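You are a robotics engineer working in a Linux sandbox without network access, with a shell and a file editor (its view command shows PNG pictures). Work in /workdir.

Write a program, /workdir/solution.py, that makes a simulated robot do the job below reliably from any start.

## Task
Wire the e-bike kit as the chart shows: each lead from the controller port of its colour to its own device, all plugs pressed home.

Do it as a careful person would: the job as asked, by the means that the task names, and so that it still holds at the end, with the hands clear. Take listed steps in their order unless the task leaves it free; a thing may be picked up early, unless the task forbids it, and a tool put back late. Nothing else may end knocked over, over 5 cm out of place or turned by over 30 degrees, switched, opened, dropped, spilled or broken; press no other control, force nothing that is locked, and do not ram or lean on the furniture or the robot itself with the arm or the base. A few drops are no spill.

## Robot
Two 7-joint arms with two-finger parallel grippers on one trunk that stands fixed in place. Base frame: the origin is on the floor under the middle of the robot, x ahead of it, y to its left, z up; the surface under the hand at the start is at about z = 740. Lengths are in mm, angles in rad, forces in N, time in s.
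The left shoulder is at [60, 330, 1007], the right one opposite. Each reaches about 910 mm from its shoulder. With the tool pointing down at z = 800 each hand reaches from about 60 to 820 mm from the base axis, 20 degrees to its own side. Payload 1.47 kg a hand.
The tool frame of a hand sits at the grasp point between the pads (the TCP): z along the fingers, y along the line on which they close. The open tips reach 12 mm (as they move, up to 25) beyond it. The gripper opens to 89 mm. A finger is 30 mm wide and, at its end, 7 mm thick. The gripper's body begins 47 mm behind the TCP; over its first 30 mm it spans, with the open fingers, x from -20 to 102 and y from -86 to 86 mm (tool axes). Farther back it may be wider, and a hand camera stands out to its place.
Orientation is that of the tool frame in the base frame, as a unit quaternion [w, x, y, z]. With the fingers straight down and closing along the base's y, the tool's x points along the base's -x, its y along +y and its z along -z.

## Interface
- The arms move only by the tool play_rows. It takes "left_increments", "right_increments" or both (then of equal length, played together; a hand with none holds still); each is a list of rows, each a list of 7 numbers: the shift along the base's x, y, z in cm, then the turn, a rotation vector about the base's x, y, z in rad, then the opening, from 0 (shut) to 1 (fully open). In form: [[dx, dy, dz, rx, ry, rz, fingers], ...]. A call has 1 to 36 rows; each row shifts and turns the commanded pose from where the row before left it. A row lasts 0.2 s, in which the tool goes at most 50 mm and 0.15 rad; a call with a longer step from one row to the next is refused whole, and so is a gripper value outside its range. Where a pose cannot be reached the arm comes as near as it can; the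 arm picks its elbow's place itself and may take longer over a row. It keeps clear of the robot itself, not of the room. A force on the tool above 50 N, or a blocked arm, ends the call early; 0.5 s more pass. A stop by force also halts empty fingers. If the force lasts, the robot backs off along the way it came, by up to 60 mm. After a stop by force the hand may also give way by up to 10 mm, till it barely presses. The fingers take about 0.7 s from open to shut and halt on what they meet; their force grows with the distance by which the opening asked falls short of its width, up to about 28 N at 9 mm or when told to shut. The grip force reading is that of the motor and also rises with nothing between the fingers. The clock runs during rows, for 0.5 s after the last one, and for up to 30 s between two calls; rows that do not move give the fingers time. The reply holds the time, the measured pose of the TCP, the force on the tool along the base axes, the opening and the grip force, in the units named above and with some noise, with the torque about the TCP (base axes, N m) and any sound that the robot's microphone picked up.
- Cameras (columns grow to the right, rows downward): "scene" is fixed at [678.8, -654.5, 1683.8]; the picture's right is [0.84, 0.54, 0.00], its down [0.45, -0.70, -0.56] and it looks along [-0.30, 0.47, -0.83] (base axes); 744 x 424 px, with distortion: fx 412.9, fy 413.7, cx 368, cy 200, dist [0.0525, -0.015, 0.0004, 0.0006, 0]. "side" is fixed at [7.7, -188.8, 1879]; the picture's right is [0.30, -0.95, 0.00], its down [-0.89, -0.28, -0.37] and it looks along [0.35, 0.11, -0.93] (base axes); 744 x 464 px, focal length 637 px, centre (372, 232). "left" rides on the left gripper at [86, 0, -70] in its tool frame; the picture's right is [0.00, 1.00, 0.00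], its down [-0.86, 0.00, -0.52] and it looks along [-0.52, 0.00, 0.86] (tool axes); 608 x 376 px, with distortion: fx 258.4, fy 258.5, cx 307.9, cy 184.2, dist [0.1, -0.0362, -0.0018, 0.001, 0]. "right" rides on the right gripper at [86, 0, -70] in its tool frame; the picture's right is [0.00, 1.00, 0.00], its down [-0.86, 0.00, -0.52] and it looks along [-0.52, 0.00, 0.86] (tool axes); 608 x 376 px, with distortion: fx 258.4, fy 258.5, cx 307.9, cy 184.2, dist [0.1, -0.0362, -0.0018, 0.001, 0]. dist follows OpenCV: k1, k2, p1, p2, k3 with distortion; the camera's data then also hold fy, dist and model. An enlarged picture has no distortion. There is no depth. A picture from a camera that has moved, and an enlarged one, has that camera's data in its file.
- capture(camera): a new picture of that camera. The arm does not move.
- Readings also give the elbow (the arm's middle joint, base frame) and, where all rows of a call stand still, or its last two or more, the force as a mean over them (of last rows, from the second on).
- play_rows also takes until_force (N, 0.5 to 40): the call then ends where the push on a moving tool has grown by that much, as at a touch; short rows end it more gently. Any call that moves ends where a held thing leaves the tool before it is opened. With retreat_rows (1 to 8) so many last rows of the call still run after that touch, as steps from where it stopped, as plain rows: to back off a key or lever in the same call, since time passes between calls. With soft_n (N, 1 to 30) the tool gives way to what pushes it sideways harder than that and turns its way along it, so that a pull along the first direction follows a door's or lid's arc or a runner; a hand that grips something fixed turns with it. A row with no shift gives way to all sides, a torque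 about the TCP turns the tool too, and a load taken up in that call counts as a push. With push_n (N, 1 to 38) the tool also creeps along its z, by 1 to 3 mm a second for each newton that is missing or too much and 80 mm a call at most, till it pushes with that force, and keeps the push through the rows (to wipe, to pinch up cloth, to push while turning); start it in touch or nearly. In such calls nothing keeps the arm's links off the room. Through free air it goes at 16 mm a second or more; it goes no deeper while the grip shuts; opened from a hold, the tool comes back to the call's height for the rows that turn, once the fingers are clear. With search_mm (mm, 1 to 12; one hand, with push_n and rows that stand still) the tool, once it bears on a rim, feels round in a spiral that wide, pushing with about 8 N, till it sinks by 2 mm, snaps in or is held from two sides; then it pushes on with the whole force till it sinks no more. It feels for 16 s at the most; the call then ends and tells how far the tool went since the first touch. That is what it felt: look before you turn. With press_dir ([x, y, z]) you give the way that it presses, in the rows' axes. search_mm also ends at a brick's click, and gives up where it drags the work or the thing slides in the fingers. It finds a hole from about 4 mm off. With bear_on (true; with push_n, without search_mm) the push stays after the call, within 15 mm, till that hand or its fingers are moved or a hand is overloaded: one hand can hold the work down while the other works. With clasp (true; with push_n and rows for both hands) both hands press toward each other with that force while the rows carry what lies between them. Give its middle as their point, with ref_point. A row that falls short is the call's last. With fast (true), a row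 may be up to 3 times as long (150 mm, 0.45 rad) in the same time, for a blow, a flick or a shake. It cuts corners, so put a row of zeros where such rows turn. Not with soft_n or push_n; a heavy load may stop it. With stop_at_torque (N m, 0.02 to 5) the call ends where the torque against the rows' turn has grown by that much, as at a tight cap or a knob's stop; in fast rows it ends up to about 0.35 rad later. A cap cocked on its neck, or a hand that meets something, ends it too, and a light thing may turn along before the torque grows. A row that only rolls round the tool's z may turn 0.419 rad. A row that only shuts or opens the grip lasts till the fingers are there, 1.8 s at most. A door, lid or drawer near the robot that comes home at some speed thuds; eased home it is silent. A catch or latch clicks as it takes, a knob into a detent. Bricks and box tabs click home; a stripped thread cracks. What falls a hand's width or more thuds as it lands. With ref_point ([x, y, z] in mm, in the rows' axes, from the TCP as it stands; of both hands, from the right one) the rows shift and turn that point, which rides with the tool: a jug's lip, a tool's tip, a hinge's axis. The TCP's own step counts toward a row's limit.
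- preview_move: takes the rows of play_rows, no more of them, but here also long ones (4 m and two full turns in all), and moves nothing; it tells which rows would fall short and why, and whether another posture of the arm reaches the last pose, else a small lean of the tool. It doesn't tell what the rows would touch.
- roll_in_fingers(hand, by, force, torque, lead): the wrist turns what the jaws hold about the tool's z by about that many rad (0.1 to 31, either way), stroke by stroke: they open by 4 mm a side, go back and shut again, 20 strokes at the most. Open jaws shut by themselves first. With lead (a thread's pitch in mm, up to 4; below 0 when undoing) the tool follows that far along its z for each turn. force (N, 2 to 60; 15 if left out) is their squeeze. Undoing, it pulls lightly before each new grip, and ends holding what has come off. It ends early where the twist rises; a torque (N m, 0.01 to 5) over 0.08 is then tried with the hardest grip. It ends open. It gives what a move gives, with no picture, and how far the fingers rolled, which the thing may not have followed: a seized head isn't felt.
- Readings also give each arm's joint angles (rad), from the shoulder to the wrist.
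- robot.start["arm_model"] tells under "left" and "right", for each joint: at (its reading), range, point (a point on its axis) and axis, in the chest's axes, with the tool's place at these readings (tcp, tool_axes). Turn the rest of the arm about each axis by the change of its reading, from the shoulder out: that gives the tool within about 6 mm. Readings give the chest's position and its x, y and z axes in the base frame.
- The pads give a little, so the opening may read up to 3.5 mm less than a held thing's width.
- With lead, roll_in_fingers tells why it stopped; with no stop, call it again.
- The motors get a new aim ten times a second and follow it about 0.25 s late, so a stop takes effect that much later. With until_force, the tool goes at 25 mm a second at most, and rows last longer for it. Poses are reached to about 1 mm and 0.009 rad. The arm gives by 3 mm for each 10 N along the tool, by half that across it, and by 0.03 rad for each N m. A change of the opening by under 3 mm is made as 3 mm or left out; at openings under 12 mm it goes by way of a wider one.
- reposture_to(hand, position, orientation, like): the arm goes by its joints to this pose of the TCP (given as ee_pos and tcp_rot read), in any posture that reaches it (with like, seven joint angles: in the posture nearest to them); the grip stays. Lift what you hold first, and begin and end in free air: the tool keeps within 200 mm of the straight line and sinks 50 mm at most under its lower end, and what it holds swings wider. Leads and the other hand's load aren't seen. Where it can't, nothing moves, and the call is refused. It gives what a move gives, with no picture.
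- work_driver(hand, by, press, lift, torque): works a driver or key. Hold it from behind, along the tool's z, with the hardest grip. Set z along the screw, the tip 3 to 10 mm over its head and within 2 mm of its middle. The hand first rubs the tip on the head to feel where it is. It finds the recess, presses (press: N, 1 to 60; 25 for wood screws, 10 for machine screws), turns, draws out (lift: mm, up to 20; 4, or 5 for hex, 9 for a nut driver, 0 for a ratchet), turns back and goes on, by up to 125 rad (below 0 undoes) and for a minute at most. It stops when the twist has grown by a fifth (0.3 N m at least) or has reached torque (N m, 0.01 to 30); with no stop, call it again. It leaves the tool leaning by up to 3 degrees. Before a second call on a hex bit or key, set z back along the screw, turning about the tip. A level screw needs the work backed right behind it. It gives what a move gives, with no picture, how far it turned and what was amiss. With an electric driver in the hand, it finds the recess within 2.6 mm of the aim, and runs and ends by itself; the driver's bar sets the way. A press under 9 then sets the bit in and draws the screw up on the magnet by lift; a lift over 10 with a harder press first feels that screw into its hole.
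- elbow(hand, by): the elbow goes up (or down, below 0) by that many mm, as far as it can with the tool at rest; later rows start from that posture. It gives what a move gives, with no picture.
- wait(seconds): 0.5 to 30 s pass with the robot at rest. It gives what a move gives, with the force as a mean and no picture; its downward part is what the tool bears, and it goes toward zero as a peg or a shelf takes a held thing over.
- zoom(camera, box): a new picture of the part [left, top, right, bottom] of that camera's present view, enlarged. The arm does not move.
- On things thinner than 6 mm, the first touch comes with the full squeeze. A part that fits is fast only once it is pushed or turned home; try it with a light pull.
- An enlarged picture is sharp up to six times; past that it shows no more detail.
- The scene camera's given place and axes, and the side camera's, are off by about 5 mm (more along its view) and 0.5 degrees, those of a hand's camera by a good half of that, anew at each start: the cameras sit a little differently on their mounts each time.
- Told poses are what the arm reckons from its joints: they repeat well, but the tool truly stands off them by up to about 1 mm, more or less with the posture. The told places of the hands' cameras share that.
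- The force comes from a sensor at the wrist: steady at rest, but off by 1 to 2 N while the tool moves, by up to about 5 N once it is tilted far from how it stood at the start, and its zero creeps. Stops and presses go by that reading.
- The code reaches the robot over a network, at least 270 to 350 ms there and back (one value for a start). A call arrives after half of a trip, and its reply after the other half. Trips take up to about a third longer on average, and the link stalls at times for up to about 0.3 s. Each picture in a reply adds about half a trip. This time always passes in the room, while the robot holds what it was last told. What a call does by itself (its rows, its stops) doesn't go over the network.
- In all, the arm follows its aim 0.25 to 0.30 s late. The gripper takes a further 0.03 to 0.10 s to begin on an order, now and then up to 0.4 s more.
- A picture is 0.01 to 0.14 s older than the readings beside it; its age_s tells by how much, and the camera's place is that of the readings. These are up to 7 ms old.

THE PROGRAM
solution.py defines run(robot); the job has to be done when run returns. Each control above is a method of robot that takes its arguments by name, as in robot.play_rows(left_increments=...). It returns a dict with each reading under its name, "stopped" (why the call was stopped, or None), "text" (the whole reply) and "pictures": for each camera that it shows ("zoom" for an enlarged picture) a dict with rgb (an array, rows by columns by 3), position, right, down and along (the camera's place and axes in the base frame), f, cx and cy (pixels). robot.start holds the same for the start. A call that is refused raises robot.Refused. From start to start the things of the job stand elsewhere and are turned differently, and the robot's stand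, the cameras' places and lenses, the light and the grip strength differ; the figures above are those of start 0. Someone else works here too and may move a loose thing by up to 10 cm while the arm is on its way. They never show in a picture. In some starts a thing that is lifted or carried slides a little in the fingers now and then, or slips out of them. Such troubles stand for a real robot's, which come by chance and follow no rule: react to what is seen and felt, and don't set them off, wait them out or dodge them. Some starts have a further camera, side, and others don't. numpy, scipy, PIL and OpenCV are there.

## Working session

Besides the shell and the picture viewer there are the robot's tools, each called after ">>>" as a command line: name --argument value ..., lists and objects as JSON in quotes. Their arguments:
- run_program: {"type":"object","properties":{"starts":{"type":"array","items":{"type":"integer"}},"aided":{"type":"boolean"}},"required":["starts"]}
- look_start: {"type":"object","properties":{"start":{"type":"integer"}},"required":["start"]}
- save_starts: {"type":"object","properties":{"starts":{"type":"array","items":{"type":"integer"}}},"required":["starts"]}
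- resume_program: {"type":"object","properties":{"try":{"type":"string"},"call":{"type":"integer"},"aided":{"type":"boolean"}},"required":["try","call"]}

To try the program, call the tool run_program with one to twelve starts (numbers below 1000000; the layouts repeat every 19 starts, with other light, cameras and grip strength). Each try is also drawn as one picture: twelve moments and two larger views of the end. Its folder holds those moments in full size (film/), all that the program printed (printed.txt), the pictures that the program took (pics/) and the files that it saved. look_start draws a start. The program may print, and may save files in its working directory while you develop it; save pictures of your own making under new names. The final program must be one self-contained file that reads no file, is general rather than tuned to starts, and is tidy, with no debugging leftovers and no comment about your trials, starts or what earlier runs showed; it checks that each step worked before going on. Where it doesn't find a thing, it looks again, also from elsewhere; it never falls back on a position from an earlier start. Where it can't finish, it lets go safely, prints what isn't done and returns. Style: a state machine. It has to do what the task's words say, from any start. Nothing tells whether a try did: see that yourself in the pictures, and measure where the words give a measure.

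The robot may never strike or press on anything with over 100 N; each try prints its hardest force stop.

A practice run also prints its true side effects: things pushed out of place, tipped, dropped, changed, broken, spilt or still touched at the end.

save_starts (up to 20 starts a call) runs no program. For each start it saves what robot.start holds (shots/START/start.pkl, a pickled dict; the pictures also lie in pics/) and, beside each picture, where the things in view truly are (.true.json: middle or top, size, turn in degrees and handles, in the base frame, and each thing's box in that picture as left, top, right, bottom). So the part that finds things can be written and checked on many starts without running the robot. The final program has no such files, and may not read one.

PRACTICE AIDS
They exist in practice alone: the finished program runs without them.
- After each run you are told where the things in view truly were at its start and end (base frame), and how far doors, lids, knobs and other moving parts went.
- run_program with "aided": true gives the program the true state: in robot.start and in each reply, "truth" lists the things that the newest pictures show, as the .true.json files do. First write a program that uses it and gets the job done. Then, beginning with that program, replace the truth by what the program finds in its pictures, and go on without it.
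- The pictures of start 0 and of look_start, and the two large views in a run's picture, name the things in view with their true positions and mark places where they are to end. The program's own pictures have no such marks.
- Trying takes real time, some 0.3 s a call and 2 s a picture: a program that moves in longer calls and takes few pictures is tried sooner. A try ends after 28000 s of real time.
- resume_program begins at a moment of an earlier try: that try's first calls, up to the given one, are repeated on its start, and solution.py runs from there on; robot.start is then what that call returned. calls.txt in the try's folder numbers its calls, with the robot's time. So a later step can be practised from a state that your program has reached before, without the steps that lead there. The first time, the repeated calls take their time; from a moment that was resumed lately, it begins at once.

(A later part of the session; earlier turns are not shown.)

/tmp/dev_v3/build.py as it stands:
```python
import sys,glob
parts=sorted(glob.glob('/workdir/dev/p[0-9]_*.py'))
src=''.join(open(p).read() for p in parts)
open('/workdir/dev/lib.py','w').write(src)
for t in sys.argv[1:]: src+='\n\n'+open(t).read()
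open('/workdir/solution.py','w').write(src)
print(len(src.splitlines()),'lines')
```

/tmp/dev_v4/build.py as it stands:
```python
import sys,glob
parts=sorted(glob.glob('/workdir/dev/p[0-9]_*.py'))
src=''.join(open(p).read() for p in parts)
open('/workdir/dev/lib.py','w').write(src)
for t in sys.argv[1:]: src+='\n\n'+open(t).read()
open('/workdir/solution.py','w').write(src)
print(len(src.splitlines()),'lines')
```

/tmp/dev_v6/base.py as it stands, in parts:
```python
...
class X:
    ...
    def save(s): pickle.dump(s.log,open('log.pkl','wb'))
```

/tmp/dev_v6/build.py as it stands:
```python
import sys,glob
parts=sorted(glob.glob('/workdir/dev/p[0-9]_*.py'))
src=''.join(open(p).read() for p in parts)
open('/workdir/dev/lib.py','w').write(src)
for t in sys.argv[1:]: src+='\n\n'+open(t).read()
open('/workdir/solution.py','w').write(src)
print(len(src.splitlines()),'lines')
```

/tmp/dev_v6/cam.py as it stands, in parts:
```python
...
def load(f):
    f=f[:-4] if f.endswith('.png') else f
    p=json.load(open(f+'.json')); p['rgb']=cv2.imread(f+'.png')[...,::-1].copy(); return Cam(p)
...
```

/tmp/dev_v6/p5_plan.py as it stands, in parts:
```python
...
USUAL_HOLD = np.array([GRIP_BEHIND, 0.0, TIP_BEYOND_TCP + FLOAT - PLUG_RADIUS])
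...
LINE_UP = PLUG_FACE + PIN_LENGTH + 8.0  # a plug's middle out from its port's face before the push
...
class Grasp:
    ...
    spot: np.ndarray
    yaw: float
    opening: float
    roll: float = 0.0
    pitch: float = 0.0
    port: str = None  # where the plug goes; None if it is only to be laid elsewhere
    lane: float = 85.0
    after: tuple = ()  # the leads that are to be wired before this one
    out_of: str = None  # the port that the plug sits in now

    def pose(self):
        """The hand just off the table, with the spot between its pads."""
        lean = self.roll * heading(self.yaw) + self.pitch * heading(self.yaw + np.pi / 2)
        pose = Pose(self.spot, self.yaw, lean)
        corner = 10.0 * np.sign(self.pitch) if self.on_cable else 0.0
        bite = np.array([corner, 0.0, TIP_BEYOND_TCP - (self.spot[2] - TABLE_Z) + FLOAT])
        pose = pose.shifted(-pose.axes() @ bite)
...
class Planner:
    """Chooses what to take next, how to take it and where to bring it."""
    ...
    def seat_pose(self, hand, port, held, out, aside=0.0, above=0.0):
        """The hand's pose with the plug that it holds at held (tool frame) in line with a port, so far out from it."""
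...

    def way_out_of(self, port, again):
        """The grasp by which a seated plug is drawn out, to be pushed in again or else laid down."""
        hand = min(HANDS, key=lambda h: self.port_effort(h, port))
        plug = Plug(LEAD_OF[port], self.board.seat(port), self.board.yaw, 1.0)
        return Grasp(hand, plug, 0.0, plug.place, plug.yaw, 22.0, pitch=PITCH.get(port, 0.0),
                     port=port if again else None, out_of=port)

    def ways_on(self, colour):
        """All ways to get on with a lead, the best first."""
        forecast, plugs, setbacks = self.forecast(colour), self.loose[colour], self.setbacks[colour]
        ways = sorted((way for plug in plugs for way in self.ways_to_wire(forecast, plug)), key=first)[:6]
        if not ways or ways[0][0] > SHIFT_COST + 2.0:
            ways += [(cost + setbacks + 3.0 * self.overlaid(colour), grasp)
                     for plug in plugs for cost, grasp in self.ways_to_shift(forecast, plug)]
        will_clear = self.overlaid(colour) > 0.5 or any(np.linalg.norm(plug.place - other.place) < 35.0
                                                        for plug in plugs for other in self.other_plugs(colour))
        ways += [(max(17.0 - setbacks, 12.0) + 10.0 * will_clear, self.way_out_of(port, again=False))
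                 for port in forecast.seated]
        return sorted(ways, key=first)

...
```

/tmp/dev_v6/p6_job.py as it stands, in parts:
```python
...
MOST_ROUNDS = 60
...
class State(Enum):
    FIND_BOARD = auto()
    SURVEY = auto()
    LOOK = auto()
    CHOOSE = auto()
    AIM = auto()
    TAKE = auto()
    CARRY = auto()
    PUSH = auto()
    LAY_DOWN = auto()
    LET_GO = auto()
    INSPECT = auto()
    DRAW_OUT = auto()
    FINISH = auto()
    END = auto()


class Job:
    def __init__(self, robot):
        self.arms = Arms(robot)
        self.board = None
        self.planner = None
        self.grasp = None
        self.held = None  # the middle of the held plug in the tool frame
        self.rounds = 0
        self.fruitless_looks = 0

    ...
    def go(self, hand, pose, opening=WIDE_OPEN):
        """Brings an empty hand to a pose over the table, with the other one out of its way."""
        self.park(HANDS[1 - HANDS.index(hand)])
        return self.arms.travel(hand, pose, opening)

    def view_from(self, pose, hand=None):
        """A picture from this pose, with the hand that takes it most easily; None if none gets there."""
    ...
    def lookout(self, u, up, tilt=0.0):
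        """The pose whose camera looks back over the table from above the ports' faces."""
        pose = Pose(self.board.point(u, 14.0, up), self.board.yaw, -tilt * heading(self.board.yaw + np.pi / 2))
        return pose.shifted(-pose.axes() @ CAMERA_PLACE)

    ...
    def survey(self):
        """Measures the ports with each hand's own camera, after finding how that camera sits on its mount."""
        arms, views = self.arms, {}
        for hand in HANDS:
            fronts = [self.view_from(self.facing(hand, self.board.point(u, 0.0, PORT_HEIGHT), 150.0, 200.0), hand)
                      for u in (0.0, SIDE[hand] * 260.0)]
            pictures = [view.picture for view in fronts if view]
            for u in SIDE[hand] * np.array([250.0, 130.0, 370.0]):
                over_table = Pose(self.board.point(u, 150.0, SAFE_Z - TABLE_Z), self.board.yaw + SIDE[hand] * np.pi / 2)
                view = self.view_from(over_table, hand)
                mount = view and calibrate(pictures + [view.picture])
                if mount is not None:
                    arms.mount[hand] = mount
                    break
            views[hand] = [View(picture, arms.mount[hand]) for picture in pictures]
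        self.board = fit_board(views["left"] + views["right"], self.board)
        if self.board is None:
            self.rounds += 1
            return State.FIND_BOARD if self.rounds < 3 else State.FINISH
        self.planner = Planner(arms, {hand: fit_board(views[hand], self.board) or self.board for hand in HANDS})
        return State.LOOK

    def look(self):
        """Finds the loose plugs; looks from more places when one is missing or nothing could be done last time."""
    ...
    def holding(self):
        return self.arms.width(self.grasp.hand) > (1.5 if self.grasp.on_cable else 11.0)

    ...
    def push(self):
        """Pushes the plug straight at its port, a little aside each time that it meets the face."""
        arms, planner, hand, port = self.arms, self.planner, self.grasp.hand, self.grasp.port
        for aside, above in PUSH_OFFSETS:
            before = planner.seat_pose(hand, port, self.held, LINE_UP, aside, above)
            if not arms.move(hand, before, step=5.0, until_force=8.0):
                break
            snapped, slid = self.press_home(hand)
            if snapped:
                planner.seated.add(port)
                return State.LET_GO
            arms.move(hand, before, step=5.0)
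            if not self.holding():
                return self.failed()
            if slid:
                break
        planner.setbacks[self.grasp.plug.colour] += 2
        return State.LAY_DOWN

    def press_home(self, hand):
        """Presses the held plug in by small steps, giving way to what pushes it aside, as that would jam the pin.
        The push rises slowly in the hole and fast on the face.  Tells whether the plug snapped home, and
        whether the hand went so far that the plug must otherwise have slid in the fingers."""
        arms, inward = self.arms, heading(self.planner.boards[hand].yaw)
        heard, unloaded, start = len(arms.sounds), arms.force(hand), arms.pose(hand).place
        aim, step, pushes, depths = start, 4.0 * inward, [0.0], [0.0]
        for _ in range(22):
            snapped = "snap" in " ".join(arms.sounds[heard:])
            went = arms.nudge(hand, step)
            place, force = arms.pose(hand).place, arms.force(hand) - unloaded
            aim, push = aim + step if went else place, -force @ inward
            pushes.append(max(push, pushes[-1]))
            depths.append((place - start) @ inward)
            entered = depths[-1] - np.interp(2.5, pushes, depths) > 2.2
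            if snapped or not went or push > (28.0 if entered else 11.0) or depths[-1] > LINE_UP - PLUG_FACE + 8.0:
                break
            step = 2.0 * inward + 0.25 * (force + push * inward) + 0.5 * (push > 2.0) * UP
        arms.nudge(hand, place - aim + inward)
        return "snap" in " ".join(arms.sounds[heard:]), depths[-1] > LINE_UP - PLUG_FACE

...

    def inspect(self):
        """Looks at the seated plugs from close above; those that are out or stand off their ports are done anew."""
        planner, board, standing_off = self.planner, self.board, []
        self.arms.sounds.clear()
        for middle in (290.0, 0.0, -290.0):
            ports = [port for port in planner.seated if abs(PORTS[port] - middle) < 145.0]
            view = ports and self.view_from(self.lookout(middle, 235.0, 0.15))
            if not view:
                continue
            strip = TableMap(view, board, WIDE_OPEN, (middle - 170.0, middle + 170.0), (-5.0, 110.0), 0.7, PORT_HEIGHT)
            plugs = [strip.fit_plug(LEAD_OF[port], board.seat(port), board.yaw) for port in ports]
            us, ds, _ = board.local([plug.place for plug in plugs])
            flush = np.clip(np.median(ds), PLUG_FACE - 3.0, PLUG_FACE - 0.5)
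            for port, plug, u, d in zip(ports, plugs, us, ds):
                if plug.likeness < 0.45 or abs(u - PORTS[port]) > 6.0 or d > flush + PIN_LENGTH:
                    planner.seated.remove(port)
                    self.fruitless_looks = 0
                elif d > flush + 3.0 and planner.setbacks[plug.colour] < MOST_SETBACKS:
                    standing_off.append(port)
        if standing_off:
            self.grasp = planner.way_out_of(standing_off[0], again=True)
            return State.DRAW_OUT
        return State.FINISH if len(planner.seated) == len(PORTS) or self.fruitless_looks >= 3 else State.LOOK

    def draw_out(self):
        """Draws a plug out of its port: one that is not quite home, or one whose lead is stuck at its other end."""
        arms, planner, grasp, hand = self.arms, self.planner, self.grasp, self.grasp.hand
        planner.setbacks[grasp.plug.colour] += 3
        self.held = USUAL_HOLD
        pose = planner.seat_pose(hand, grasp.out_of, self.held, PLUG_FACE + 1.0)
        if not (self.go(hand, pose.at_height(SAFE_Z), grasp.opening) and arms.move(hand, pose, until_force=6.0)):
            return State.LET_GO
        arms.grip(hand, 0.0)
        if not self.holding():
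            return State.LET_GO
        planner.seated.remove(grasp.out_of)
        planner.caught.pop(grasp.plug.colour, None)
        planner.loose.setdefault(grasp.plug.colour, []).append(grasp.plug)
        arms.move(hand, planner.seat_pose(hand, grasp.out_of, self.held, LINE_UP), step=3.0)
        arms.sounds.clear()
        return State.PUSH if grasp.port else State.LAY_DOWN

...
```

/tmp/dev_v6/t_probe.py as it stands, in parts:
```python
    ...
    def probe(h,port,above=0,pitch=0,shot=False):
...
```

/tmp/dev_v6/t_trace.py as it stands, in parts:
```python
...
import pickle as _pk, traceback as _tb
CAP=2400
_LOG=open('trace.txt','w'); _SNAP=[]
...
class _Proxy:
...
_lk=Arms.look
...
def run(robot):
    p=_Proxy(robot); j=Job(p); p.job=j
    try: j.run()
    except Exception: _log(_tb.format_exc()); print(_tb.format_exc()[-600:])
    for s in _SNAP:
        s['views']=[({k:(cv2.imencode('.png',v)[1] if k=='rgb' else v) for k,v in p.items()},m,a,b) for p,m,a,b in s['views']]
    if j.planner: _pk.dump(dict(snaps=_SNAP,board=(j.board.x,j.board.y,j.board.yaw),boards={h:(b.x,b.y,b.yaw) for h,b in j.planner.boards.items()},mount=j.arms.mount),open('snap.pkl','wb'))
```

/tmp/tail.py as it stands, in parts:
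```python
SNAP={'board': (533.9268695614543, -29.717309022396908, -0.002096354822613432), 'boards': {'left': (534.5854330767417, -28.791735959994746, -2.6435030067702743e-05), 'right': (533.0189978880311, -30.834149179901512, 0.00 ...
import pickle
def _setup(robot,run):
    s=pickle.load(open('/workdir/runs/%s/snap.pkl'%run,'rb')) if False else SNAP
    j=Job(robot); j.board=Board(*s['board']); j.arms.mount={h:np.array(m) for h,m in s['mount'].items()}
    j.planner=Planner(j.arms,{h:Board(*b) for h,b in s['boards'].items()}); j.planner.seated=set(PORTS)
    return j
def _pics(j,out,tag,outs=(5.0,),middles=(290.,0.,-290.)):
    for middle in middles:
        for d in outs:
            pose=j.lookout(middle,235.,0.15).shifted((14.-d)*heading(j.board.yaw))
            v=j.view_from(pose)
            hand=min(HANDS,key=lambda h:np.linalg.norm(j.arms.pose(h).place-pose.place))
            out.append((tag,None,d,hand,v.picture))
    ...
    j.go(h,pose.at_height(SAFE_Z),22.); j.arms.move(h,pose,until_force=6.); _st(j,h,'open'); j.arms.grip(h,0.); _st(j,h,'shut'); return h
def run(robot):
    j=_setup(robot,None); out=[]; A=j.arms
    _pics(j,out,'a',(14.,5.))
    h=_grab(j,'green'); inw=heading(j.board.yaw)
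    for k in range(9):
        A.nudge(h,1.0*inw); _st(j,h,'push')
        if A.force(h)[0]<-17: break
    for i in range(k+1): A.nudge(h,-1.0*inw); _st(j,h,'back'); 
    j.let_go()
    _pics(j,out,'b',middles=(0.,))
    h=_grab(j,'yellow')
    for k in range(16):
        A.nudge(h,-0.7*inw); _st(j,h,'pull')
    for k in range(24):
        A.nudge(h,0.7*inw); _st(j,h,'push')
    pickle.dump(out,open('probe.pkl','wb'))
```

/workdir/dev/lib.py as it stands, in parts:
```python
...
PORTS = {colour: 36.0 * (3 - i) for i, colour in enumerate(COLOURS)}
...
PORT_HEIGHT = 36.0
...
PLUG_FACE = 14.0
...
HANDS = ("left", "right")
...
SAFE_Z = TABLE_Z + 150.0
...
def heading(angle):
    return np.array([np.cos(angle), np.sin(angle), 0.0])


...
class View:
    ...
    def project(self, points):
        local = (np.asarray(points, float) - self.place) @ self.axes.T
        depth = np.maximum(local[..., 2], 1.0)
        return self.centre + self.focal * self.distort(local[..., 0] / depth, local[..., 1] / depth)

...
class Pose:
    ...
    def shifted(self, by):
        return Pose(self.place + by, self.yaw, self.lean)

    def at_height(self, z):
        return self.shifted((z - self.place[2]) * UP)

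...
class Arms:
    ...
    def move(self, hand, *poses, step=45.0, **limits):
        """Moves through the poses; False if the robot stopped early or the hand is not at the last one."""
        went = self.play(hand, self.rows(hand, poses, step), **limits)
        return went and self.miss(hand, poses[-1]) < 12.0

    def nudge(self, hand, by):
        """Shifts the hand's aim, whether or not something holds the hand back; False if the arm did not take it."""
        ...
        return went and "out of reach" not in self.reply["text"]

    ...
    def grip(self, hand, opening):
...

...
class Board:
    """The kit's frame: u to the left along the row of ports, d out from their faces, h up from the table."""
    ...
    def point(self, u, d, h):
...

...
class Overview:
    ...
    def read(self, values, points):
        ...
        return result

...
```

View /tmp/m.png

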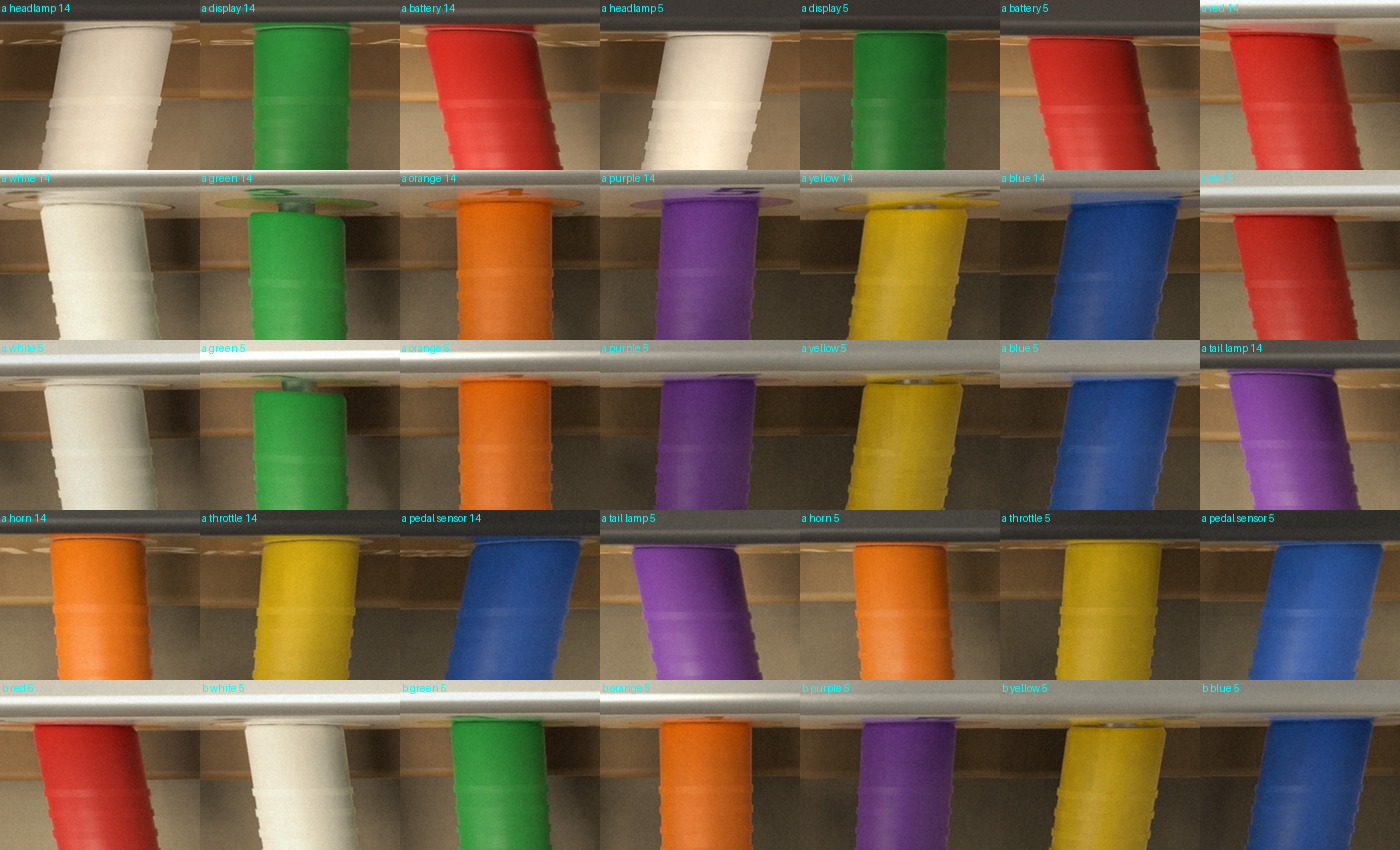

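```bash
cd /workdir; sed -n 665,680p runs/027_start1906/trace.txt | cut -c1-120; python3 - <<'E'
import re,glob,numpy as np
v=[]
for f in glob.glob('/workdir/runs/027_*/trace.txt'):
    L=open(f).read().split('\n')
    for i,l in enumerate(L):
        if 'HEARD snap' in l:
            F=[[float(x) for x in re.search(r'F\[(.*?)\]',m).group(1).split(',')] for m in L[i:i+3] if 'F[' in m]
            if len(F)==3: v.append(np.ravel(F))
v=np.array(v); print(len(v))
for n,c in (('at snap',0),('after',3),('after z',5),('unloaded x',6),('y',7),('z',8)): print(n,np.percentile(v[:,c],[0,5,25,50,75,95,100]).round(1))
E
```

```text
     #508 t1088 r n1 uf=None -> (-72,20,51.9) F[-2.6, 0.2, 0.8] w14.4 j7 0.43  
   PUSHED LET_GO calls 17 grip 28.0
== LET_GO #508
     #509 t1089 r n1 uf=None -> (-72,18,52.5) F[0.7, -0.2, 0.7] w25.5 j7 0.43  
     #510 t1090 r n3 uf=None -> (-72,18,150.1) F[0.8, 0.0, 0.8] w25.5 j7 0.45  
== LOOK #510
     #511 t1093 r n8 uf=None -> (-279,98,312.2) F[0.6, 0.1, 0.6] w88.4 j7 0.17  
     #512 capture right 
     #513 t1096 r n7 uf=None -> (-511,203,259.6) F[0.8, 0.1, 0.8] w88.4 j7 -0.29  
     #514 t1098 l n8 uf=None -> (280,98,312.3) F[0.2, -0.4, 0.4] w88.8 j7 0.10  
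     #515 capture left 
     #516 t1102 l n8 uf=None -> (569,206,259.6) F[0.1, -0.8, 0.6] w88.8 j7 -0.57  
     #517 t1106 r n13 uf=None -> (0,98,312.8) F[0.6, 0.1, 0.7] w88.4 j7 0.69  
     #518 capture right 
     #519 t1109 r n12 uf=None -> (-441,85,213.6) F[0.6, 0.1, 0.7] w88.4 j7 -0.23  
     #520 capture right 
170
at snap [-19.6 -12.5 -11.1  -9.9  -9.2  -8.7  -8.3]
after [-24.  -16.7 -15.2 -14.3 -13.3 -11.5  -8.2]
after z [-3.  -1.9 -1.  -0.4  0.1  1.1  2.1]
unloaded x [-5.7 -5.2 -3.9 -3.2 -2.5 -1.7 -0.5]
y [-3.2 -1.7 -0.7 -0.   0.9  1.6  2.7]
z [-2.6 -2.2 -0.7  0.2  0.8  1.6  3.1]
```

```bash
cd /workdir; cat dev/ed.py; python3 - <<'E'
import re
def sub(f,a,b,n=1):
    s=open(f).read(); assert s.count(a)>=1,(f,a); assert n==0 or s.count(a)==n,(f,a,s.count(a)); open(f,'w').write(s.replace(a,b))
J='/workdir/dev/p6_job.py'; P='/workdir/dev/p5_plan.py'
sub(J,"    LET_GO = auto()\n","    LET_GO = auto()\n    PRESS_AGAIN = auto()\n")
sub(J,"        self.rounds = 0\n","        self.pressed_again = set()\n        self.rounds = 0\n")
sub(J,'''        self.rounds += 1
        if self.rounds > MOST_ROUNDS:
            return State.FINISH
        if len(planner.seated) == len(PORTS) or "pop" in " ".join(self.arms.sounds):
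            return State.INSPECT
''','''        if "pop" in " ".join(self.arms.sounds):
            return State.INSPECT
        if len(planner.seated) == len(PORTS):
            return State.INSPECT if self.pressed_again == planner.seated else State.PRESS_AGAIN
        self.rounds += 1
        if self.rounds > MOST_ROUNDS:
            return State.FINISH
''')
sub(J,'''                planner.seated.add(port)
''','''                planner.seated.add(port)
                self.pressed_again.clear()
''')
sub(J,'''    def press_home(self, hand):''','''    def press_home(self, hand, latched=False):''')
sub(J,'''The push rises slowly in the hole and fast on the face.  Tells whether the plug snapped home, and''','''The push rises slowly in the hole and fast on the face.  Tells whether the plug has latched, and''')
sub(J,'''        for _ in range(22):
            snapped = "snap" in " ".join(arms.sounds[heard:])
            went = arms.nudge(hand, step)
''','''        for _ in range(24):
            went = arms.nudge(hand, step)
            latched = latched or "snap" in " ".join(arms.sounds[heard:])
''')
sub(J,'''            if snapped or not went or push > (28.0 if entered else 11.0) or depths[-1] > LINE_UP - PLUG_FACE + 8.0:
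''','''            enough = 15.0 if latched else 28.0 if entered else 11.0
            if not went or push > enough or depths[-1] > LINE_UP - PLUG_FACE + 8.0:
''')
sub(J,'''        return "snap" in " ".join(arms.sounds[heard:]), depths''','''        return latched or "snap" in " ".join(arms.sounds[heard:]), depths''')
sub(J,'''            snapped, slid = self.press_home(hand)
            if snapped:''','''            latched, slid = self.press_home(hand)
            if latched:''')
sub(J,'''    def inspect(self):
''','''    def take_seated(self):
        """Shuts the fingers on a plug that sits in its port; tells whether they hold it."""
        arms, grasp, hand = self.arms, self.grasp, self.grasp.hand
        self.held = USUAL_HOLD
        pose = self.planner.seat_pose(hand, grasp.sits_in, self.held, PLUG_FACE + 1.0)
        if not (self.go(hand, pose.at_height(SAFE_Z), grasp.opening) and arms.move(hand, pose, until_force=6.0)):
            return False
        arms.grip(hand, 0.0)
        return self.holding()

    def press_again(self):
        """Presses the next plug of the row home once more: a tug on a lead draws its plug back without a sound."""
        port = min(self.planner.seated - self.pressed_again, key=PORTS.get)
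        self.pressed_again.add(port)
        self.grasp = self.planner.seated_grasp(port, back_in=True)
        if self.take_seated():
            self.press_home(self.grasp.hand, latched=True)
        return State.LET_GO

    def inspect(self):
''')
sub(J,'''        self.held = USUAL_HOLD
        pose = planner.seat_pose(hand, grasp.out_of, self.held, PLUG_FACE + 1.0)
        if not (self.go(hand, pose.at_height(SAFE_Z), grasp.opening) and arms.move(hand, pose, until_force=6.0)):
            return State.LET_GO
        arms.grip(hand, 0.0)
        if not self.holding():
            return State.LET_GO
''','''        if not self.take_seated():
            return State.LET_GO
''')
sub(J,"planner.way_out_of(standing_off[0], again=True)","planner.seated_grasp(standing_off[0], back_in=True)")
sub(J,"out_of","sits_in",0)
sub(P,'''    def way_out_of(self, port, again):
        """The grasp by which a seated plug is drawn out, to be pushed in again or else laid down."""''','''    def seated_grasp(self, port, back_in):
        """The grasp on a seated plug that is to end in the same port again, or else on the table."""''')
sub(P,"port=port if again else None, out_of=port","port=port if back_in else None, sits_in=port")
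sub(P,"self.way_out_of(port, again=False)","self.seated_grasp(port, back_in=False)")
sub(P,"    out_of: str","    sits_in: str")
E
grep -n "out_of" dev/p[0-9]*.py; python3 - <<'E'
import pickle
s=pickle.load(open('/workdir/runs/027_start1906/snap.pkl','rb'))
S=dict(board=tuple(map(float,s['board'])),boards={h:tuple(map(float,b)) for h,b in s['boards'].items()},mount={h:[float(x) for x in m] for h,m in s['mount'].items()})
T=open('/workdir/dev/t_trace.py').read()
T=T[:T.index('def run(robot):')]
open('/workdir/dev/t_end.py','w').write('''
import pickle
def _pics(j,out,tag,d=5.0):
    for middle in (290.,0.,-290.):
        pose=j.lookout(middle,235.,0.15).shifted((14.-d)*heading(j.board.yaw))
        v=j.view_from(pose)
        hand=min(HANDS,key=lambda h:np.linalg.norm(j.arms.pose(h).place-pose.place))
        for p in PORTS:
            if abs(PORTS[p]-middle)<145:
                c=v.project(j.board.point(PORTS[p],12.,PORT_HEIGHT))
                out.append((tag,p,d,hand,_lk(j.arms,hand,[int(c[0]-51),int(c[1]-31),int(c[0]+51),int(c[1]+32)]).picture))
''')
open('/tmp/tail.py','w').write('SNAP=%r\n'%S+T+open('/workdir/dev/t_end.py').read()+'''
def run(robot):
    p=_Proxy(robot); j=Job(p); p.job=j; s=SNAP
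    j.board=Board(*s['board']); j.arms.mount={h:np.array(m) for h,m in s['mount'].items()}
    j.planner=Planner(j.arms,{h:Board(*b) for h,b in s['boards'].items()}); j.planner.seated=set(PORTS)
    state=State.LOOK
    while state is not State.END: state=getattr(j,state.name.lower())()
    out=[]; _pics(j,out,'end'); pickle.dump(out,open('probe.pkl','wb'))
''')
E
python3 dev/build.py /tmp/tail.py
```

```text
def sub(f,a,b,n=1):
    f='/workdir/dev/'+f; s=open(f).read(); assert s.count(a)>=1,(f,a); assert n==0 or s.count(a)==n,(f,a,s.count(a)); open(f,'w').write(s.replace(a,b))
def between(f,a,b,new):
    f='/workdir/dev/'+f; s=open(f).read(); i=s.index(a); j=s.index(b,i); open(f,'w').write(s[:i]+new+s[j:])
1588 lines
```

>>> resume_program --try "027_start1906" --call 762

```text
start 1906: the program ran to its end; ended at 1863 s after 174 calls; force stops 0; side effects: none; picture: runs/029_start1906/film.png
truly, at the start (base frame, mm): red lead middle [346.0, 150.0, 743.0]; red plug middle [357.0, -31.0, 747.0], turned -175.0 degrees; red plug middle [321.0, 331.0, 747.0], turned 6.0 degrees; green lead middle [487.0, -296.0, 743.0]; green plug middle [442.0, -119.0, 747.0], turned 12.0 degrees; green plug middle [517.0, -475.0, 747.0], turned -168.0 degrees; white lead middle [483.0, 206.0, 744.0]; white plug middle [493.0, 24.0, 747.0], turned -175.0 degrees; white plug middle [459.0, 386.0, 747.0], turned -4.0 degrees; purple lead middle [292.0, -289.0, 743.0]; purple plug middle [293.0, -107.0, 747.0], turned -2.0 degrees; purple plug middle [276.0, -470.0, 747.0], turned 177.0 degrees; orange lead middle [409.0, -303.0, 743.0]; orange plug middle [406.0, -121.0, 747.0], turned -1.0 degrees; orange plug middle [410.0, -486.0, 747.0], turned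 -174.0 degrees; yellow lead middle [449.0, 275.0, 743.0]
truly, at the end (base frame, mm): red lead middle [459.0, 220.0, 768.0]; red plug middle [522.0, 78.0, 776.0], turned -89.0 degrees; red plug middle [522.0, 362.0, 776.0], turned -88.0 degrees; green lead middle [444.0, 133.0, 776.0]; green plug middle [522.0, 6.0, 776.0], turned -90.0 degrees; green plug middle [522.0, 255.0, 776.0], turned -90.0 degrees; white lead middle [424.0, 105.0, 758.0]; white plug middle [522.0, 42.0, 776.0], turned -90.0 degrees; white plug middle [522.0, 165.0, 776.0], turned 84.0 degrees; purple lead middle [424.0, -138.0, 760.0]; purple plug middle [522.0, -66.0, 776.0], turned 106.0 degrees; purple plug middle [522.0, -210.0, 776.0], turned -88.0 degrees; orange lead middle [448.0, -158.0, 761.0]; orange plug middle [522.0, -30.0, 776.0], turned -95.0 degrees; orange plug middle [522.0, -285.0, 776.0], turned -91.0 degrees; yellow lead middle [450.0, -232.0, 767.0]
All seven leads are wired.
```

```bash
cd /workdir; head -62 runs/029_start1906/trace.txt | cut -c1-130; grep -c STOP runs/029_start1906/trace.txt; grep INSPECTED runs/029_start1906/trace.txt; cat > dev/gaps.py <<'E'
import pickle,sys,glob,numpy as np
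from PIL import Image,ImageDraw
fs=[f for a in sys.argv[1:] for f in sorted(glob.glob('/workdir/runs/%s*/probe.pkl'%a))]
W,H=130,64
im=Image.new('RGB',(W*14,H*len(fs))); D=ImageDraw.Draw(im)
for r,f in enumerate(fs):
    z=[x for x in pickle.load(open(f,'rb')) if x[1]]
    for i,(tag,p,d,h,pic) in enumerate(z[:14]):
        a=Image.fromarray(pic['rgb']); w,hh=a.size
        im.paste(a.crop((w//2-130,hh//2-170,w//2+130,hh//2-42)).resize((W,H),Image.LANCZOS),(W*i,H*r))
    D.text((2,H*r+H-12),f.split('/')[-2],fill=(0,255,255))
im.save('/tmp/m.png')
E
python3 dev/gaps.py 029
```

```text
== LOOK #0
== PRESS_AGAIN #0
     #1 t1593 r n17 uf=None -> (-407,21,150.0) F[0.9, -0.5, 0.6] w21.5 j7 -0.26  
     #2 t1598 r n3 uf=6.0 -> (-406,20,55.0) F[0.8, -0.3, 0.3] w21.5 j7 -0.40  
     #3 t1599 r n1 uf=None -> (-405,21,55.3) F[-0.2, 2.2, 0.5] w14.4 j7 -0.40  
     #4 t1600 r n1 uf=None -> (-405,21,55.4) F[-10.7, 3.6, 6.2] w14.4 j7 -0.41  
     #5 t1601 r n1 uf=None -> (-405,20,55.5) F[-11.0, 3.3, 3.0] w14.4 j7 -0.40  
     #6 t1602 r n1 uf=None -> (-405,20,55.6) F[-14.3, 2.8, 3.4] w14.4 j7 -0.40  
     #7 t1604 r n1 uf=None -> (-405,20,55.7) F[-17.8, 2.4, 3.7] w14.4 j7 -0.40  
     #8 t1605 r n1 uf=None -> (-405,20,55.2) F[-4.0, 2.7, 2.1] w14.4 j7 -0.40  
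== LET_GO #8
     #9 t1606 r n1 uf=None -> (-405,20,55.3) F[0.9, 0.0, 0.6] w21.8 j7 -0.40  
     #10 t1608 r n3 uf=None -> (-406,18,151.1) F[1.0, -0.3, 0.9] w21.8 j7 -0.28  
== LOOK #10
== PRESS_AGAIN #10
     #11 t1609 r n3 uf=None -> (-331,21,149.9) F[0.9, -0.3, 0.6] w21.8 j7 -0.09  
     #12 t1614 r n3 uf=6.0 -> (-332,21,54.5) F[0.9, 0.0, 0.6] w21.8 j7 -0.20  
     #13 t1615 r n1 uf=None -> (-330,21,54.7) F[0.5, 2.4, 0.5] w14.4 j7 -0.20  
     #14 t1616 r n1 uf=None -> (-330,21,54.8) F[-8.3, 2.8, 5.4] w14.4 j7 -0.20  
     #15 t1618 r n1 uf=None -> (-330,21,55.1) F[-10.2, 1.9, 3.3] w14.4 j7 -0.20  
     #16 t1619 r n1 uf=None -> (-330,21,55.1) F[-12.0, 2.2, 2.4] w14.4 j7 -0.20  
     #17 t1620 r n1 uf=None -> (-330,21,55.2) F[-17.3, 2.5, 3.4] w14.4 j7 -0.20  
     #18 t1621 r n1 uf=None -> (-330,21,54.7) F[-2.5, 1.4, 0.4] w14.4 j7 -0.20  
== LET_GO #18
     #19 t1622 r n1 uf=None -> (-331,20,55.6) F[1.0, -0.2, 0.6] w21.5 j7 -0.19  
     #20 t1624 r n3 uf=None -> (-332,20,150.0) F[0.9, -0.3, 0.3] w21.5 j7 -0.09  
== LOOK #20
== PRESS_AGAIN #20
     #21 t1625 r n3 uf=None -> (-256,21,150.1) F[1.0, -0.4, 0.6] w21.5 j7 0.09  
     #22 t1630 r n3 uf=6.0 -> (-257,21,54.5) F[0.7, -0.2, 0.5] w21.5 j7 -0.02  
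     #23 t1631 r n1 uf=None -> (-255,21,54.7) F[1.5, 2.3, 0.4] w14.4 j7 -0.03  
     #24 t1632 r n1 uf=None -> (-255,21,54.9) F[-7.8, 2.4, 4.9] w14.4 j7 -0.03  
     #25 t1633 r n1 uf=None -> (-255,21,55.0) F[-10.2, 1.8, 3.0] w14.4 j7 -0.03  
     #26 t1634 r n1 uf=None -> (-255,21,55.1) F[-11.6, 2.2, 2.1] w14.4 j7 -0.03  
     #27 t1636 r n1 uf=None -> (-255,20,55.2) F[-16.7, 2.2, 2.6] w14.1 j7 -0.03  
     #28 t1636 r n1 uf=None -> (-255,21,54.7) F[-1.1, 2.3, 0.5] w14.1 j7 -0.03  
== LET_GO #28
     #29 t1638 r n1 uf=None -> (-257,20,55.6) F[0.8, -0.3, 0.4] w21.8 j7 -0.02  
     #30 t1639 r n3 uf=None -> (-257,20,149.3) F[0.8, 0.3, 0.3] w21.8 j7 0.07  
== LOOK #30
== PRESS_AGAIN #30
     #31 t1642 r n3 uf=None -> (-181,21,150.7) F[0.9, -0.2, 0.5] w21.8 j7 0.23  
     #32 t1646 r n3 uf=6.0 -> (-182,21,55.5) F[1.0, -0.3, 0.5] w21.8 j7 0.18  
     #33 t1648 r n1 uf=None -> (-180,22,55.6) F[0.5, 2.4, 0.7] w14.4 j7 0.18  
     #34 t1649 r n1 uf=None -> (-180,22,55.7) F[-7.8, 1.6, 4.8] w14.4 j7 0.18  
     #35 t1650 r n1 uf=None -> (-180,21,55.9) F[-12.5, 1.7, 5.1] w14.4 j7 0.17  
     #36 t1651 r n1 uf=None -> (-180,21,56.0) F[-13.1, 2.3, 2.8] w14.4 j7 0.17  
     #37 t1652 r n1 uf=None -> (-180,21,56.0) F[-14.8, 2.3, 1.8] w14.1 j7 0.17  
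     #38 t1653 r n1 uf=None -> (-180,22,55.5) F[-2.5, 3.0, 1.0] w14.1 j7 0.17  
== LET_GO #38
     #39 t1655 r n1 uf=None -> (-180,22,55.5) F[1.1, -0.1, 0.6] w21.8 j7 0.17  
     #40 t1657 r n3 uf=None -> (-182,20,149.9) F[1.1, -0.2, 0.4] w21.8 j7 0.23  
== LOOK #40
== PRESS_AGAIN #40
     #41 t1658 r n3 uf=None -> (-109,22,150.3) F[0.8, -0.4, 0.4] w21.8 j7 0.38  
     #42 t1663 r n3 uf=6.0 -> (-109,21,54.9) F[0.9, -0.2, 0.7] w21.8 j7 0.33  
     #43 t1664 r n1 uf=None -> (-109,22,55.2) F[-0.1, 2.1, 0.6] w14.1 j7 0.33  
     #44 t1665 r n1 uf=None -> (-108,22,55.4) F[-8.4, 0.2, 5.0] w14.1 j7 0.33  
     #45 t1666 r n1 uf=None -> (-108,21,55.5) F[-11.4, 0.9, 4.7] w14.1 j7 0.32  
     #46 t1667 r n1 uf=None -> (-108,21,55.6) F[-12.2, 1.3, 2.2] w14.1 j7 0.32  
     #47 t1668 r n1 uf=None -> (-108,21,55.7) F[-14.8, 2.4, 1.7] w14.1 j7 0.32  
     #48 t1670 r n1 uf=None -> (-108,21,55.7) F[-19.3, 1.4, 3.9] w14.1 j7 0.31  
0
   INSPECTED -> FINISH 14 w:-0.2/0.97 g:-1.4/0.99 r:-0.9/0.97 p:-0.8/0.99 r:-0.9/0.97 o:-0.2/0.97 g:-1.0/0.98 b:-0.7/0.98 y:-0.1/0.88 w:-1.3/0.84 o:-0.8/0.94 b:-1.6/0.98 y:-0.3/0.91 p:-1.5/0.98
```

View /tmp/m.png

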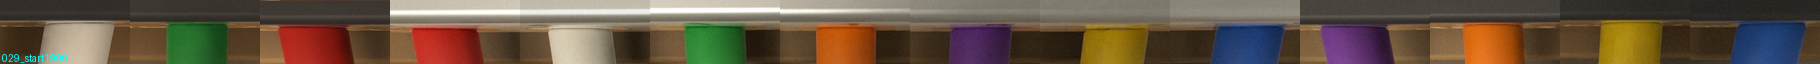

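```bash
cd /workdir; python3 - <<'E'
T=open('/workdir/dev/t_trace.py').read()
if '_pics' not in T:
    T=T.replace("def run(robot):",open('/workdir/dev/t_end.py').read()+"def run(robot):")
    T=T.replace("    try: j.run()\n","    try: j.run(); out=[]; _pics(j,out,'end'); _pk.dump(out,open('probe.pkl','wb'))\n").replace("CAP=2400","CAP=2800")
    open('/workdir/dev/t_trace.py','w').write(T)
E
python3 dev/build.py dev/t_trace.py; mkdir -p /tmp/dev_v7; cp dev/*.py /tmp/dev_v7/
```

```text
1586 lines
```

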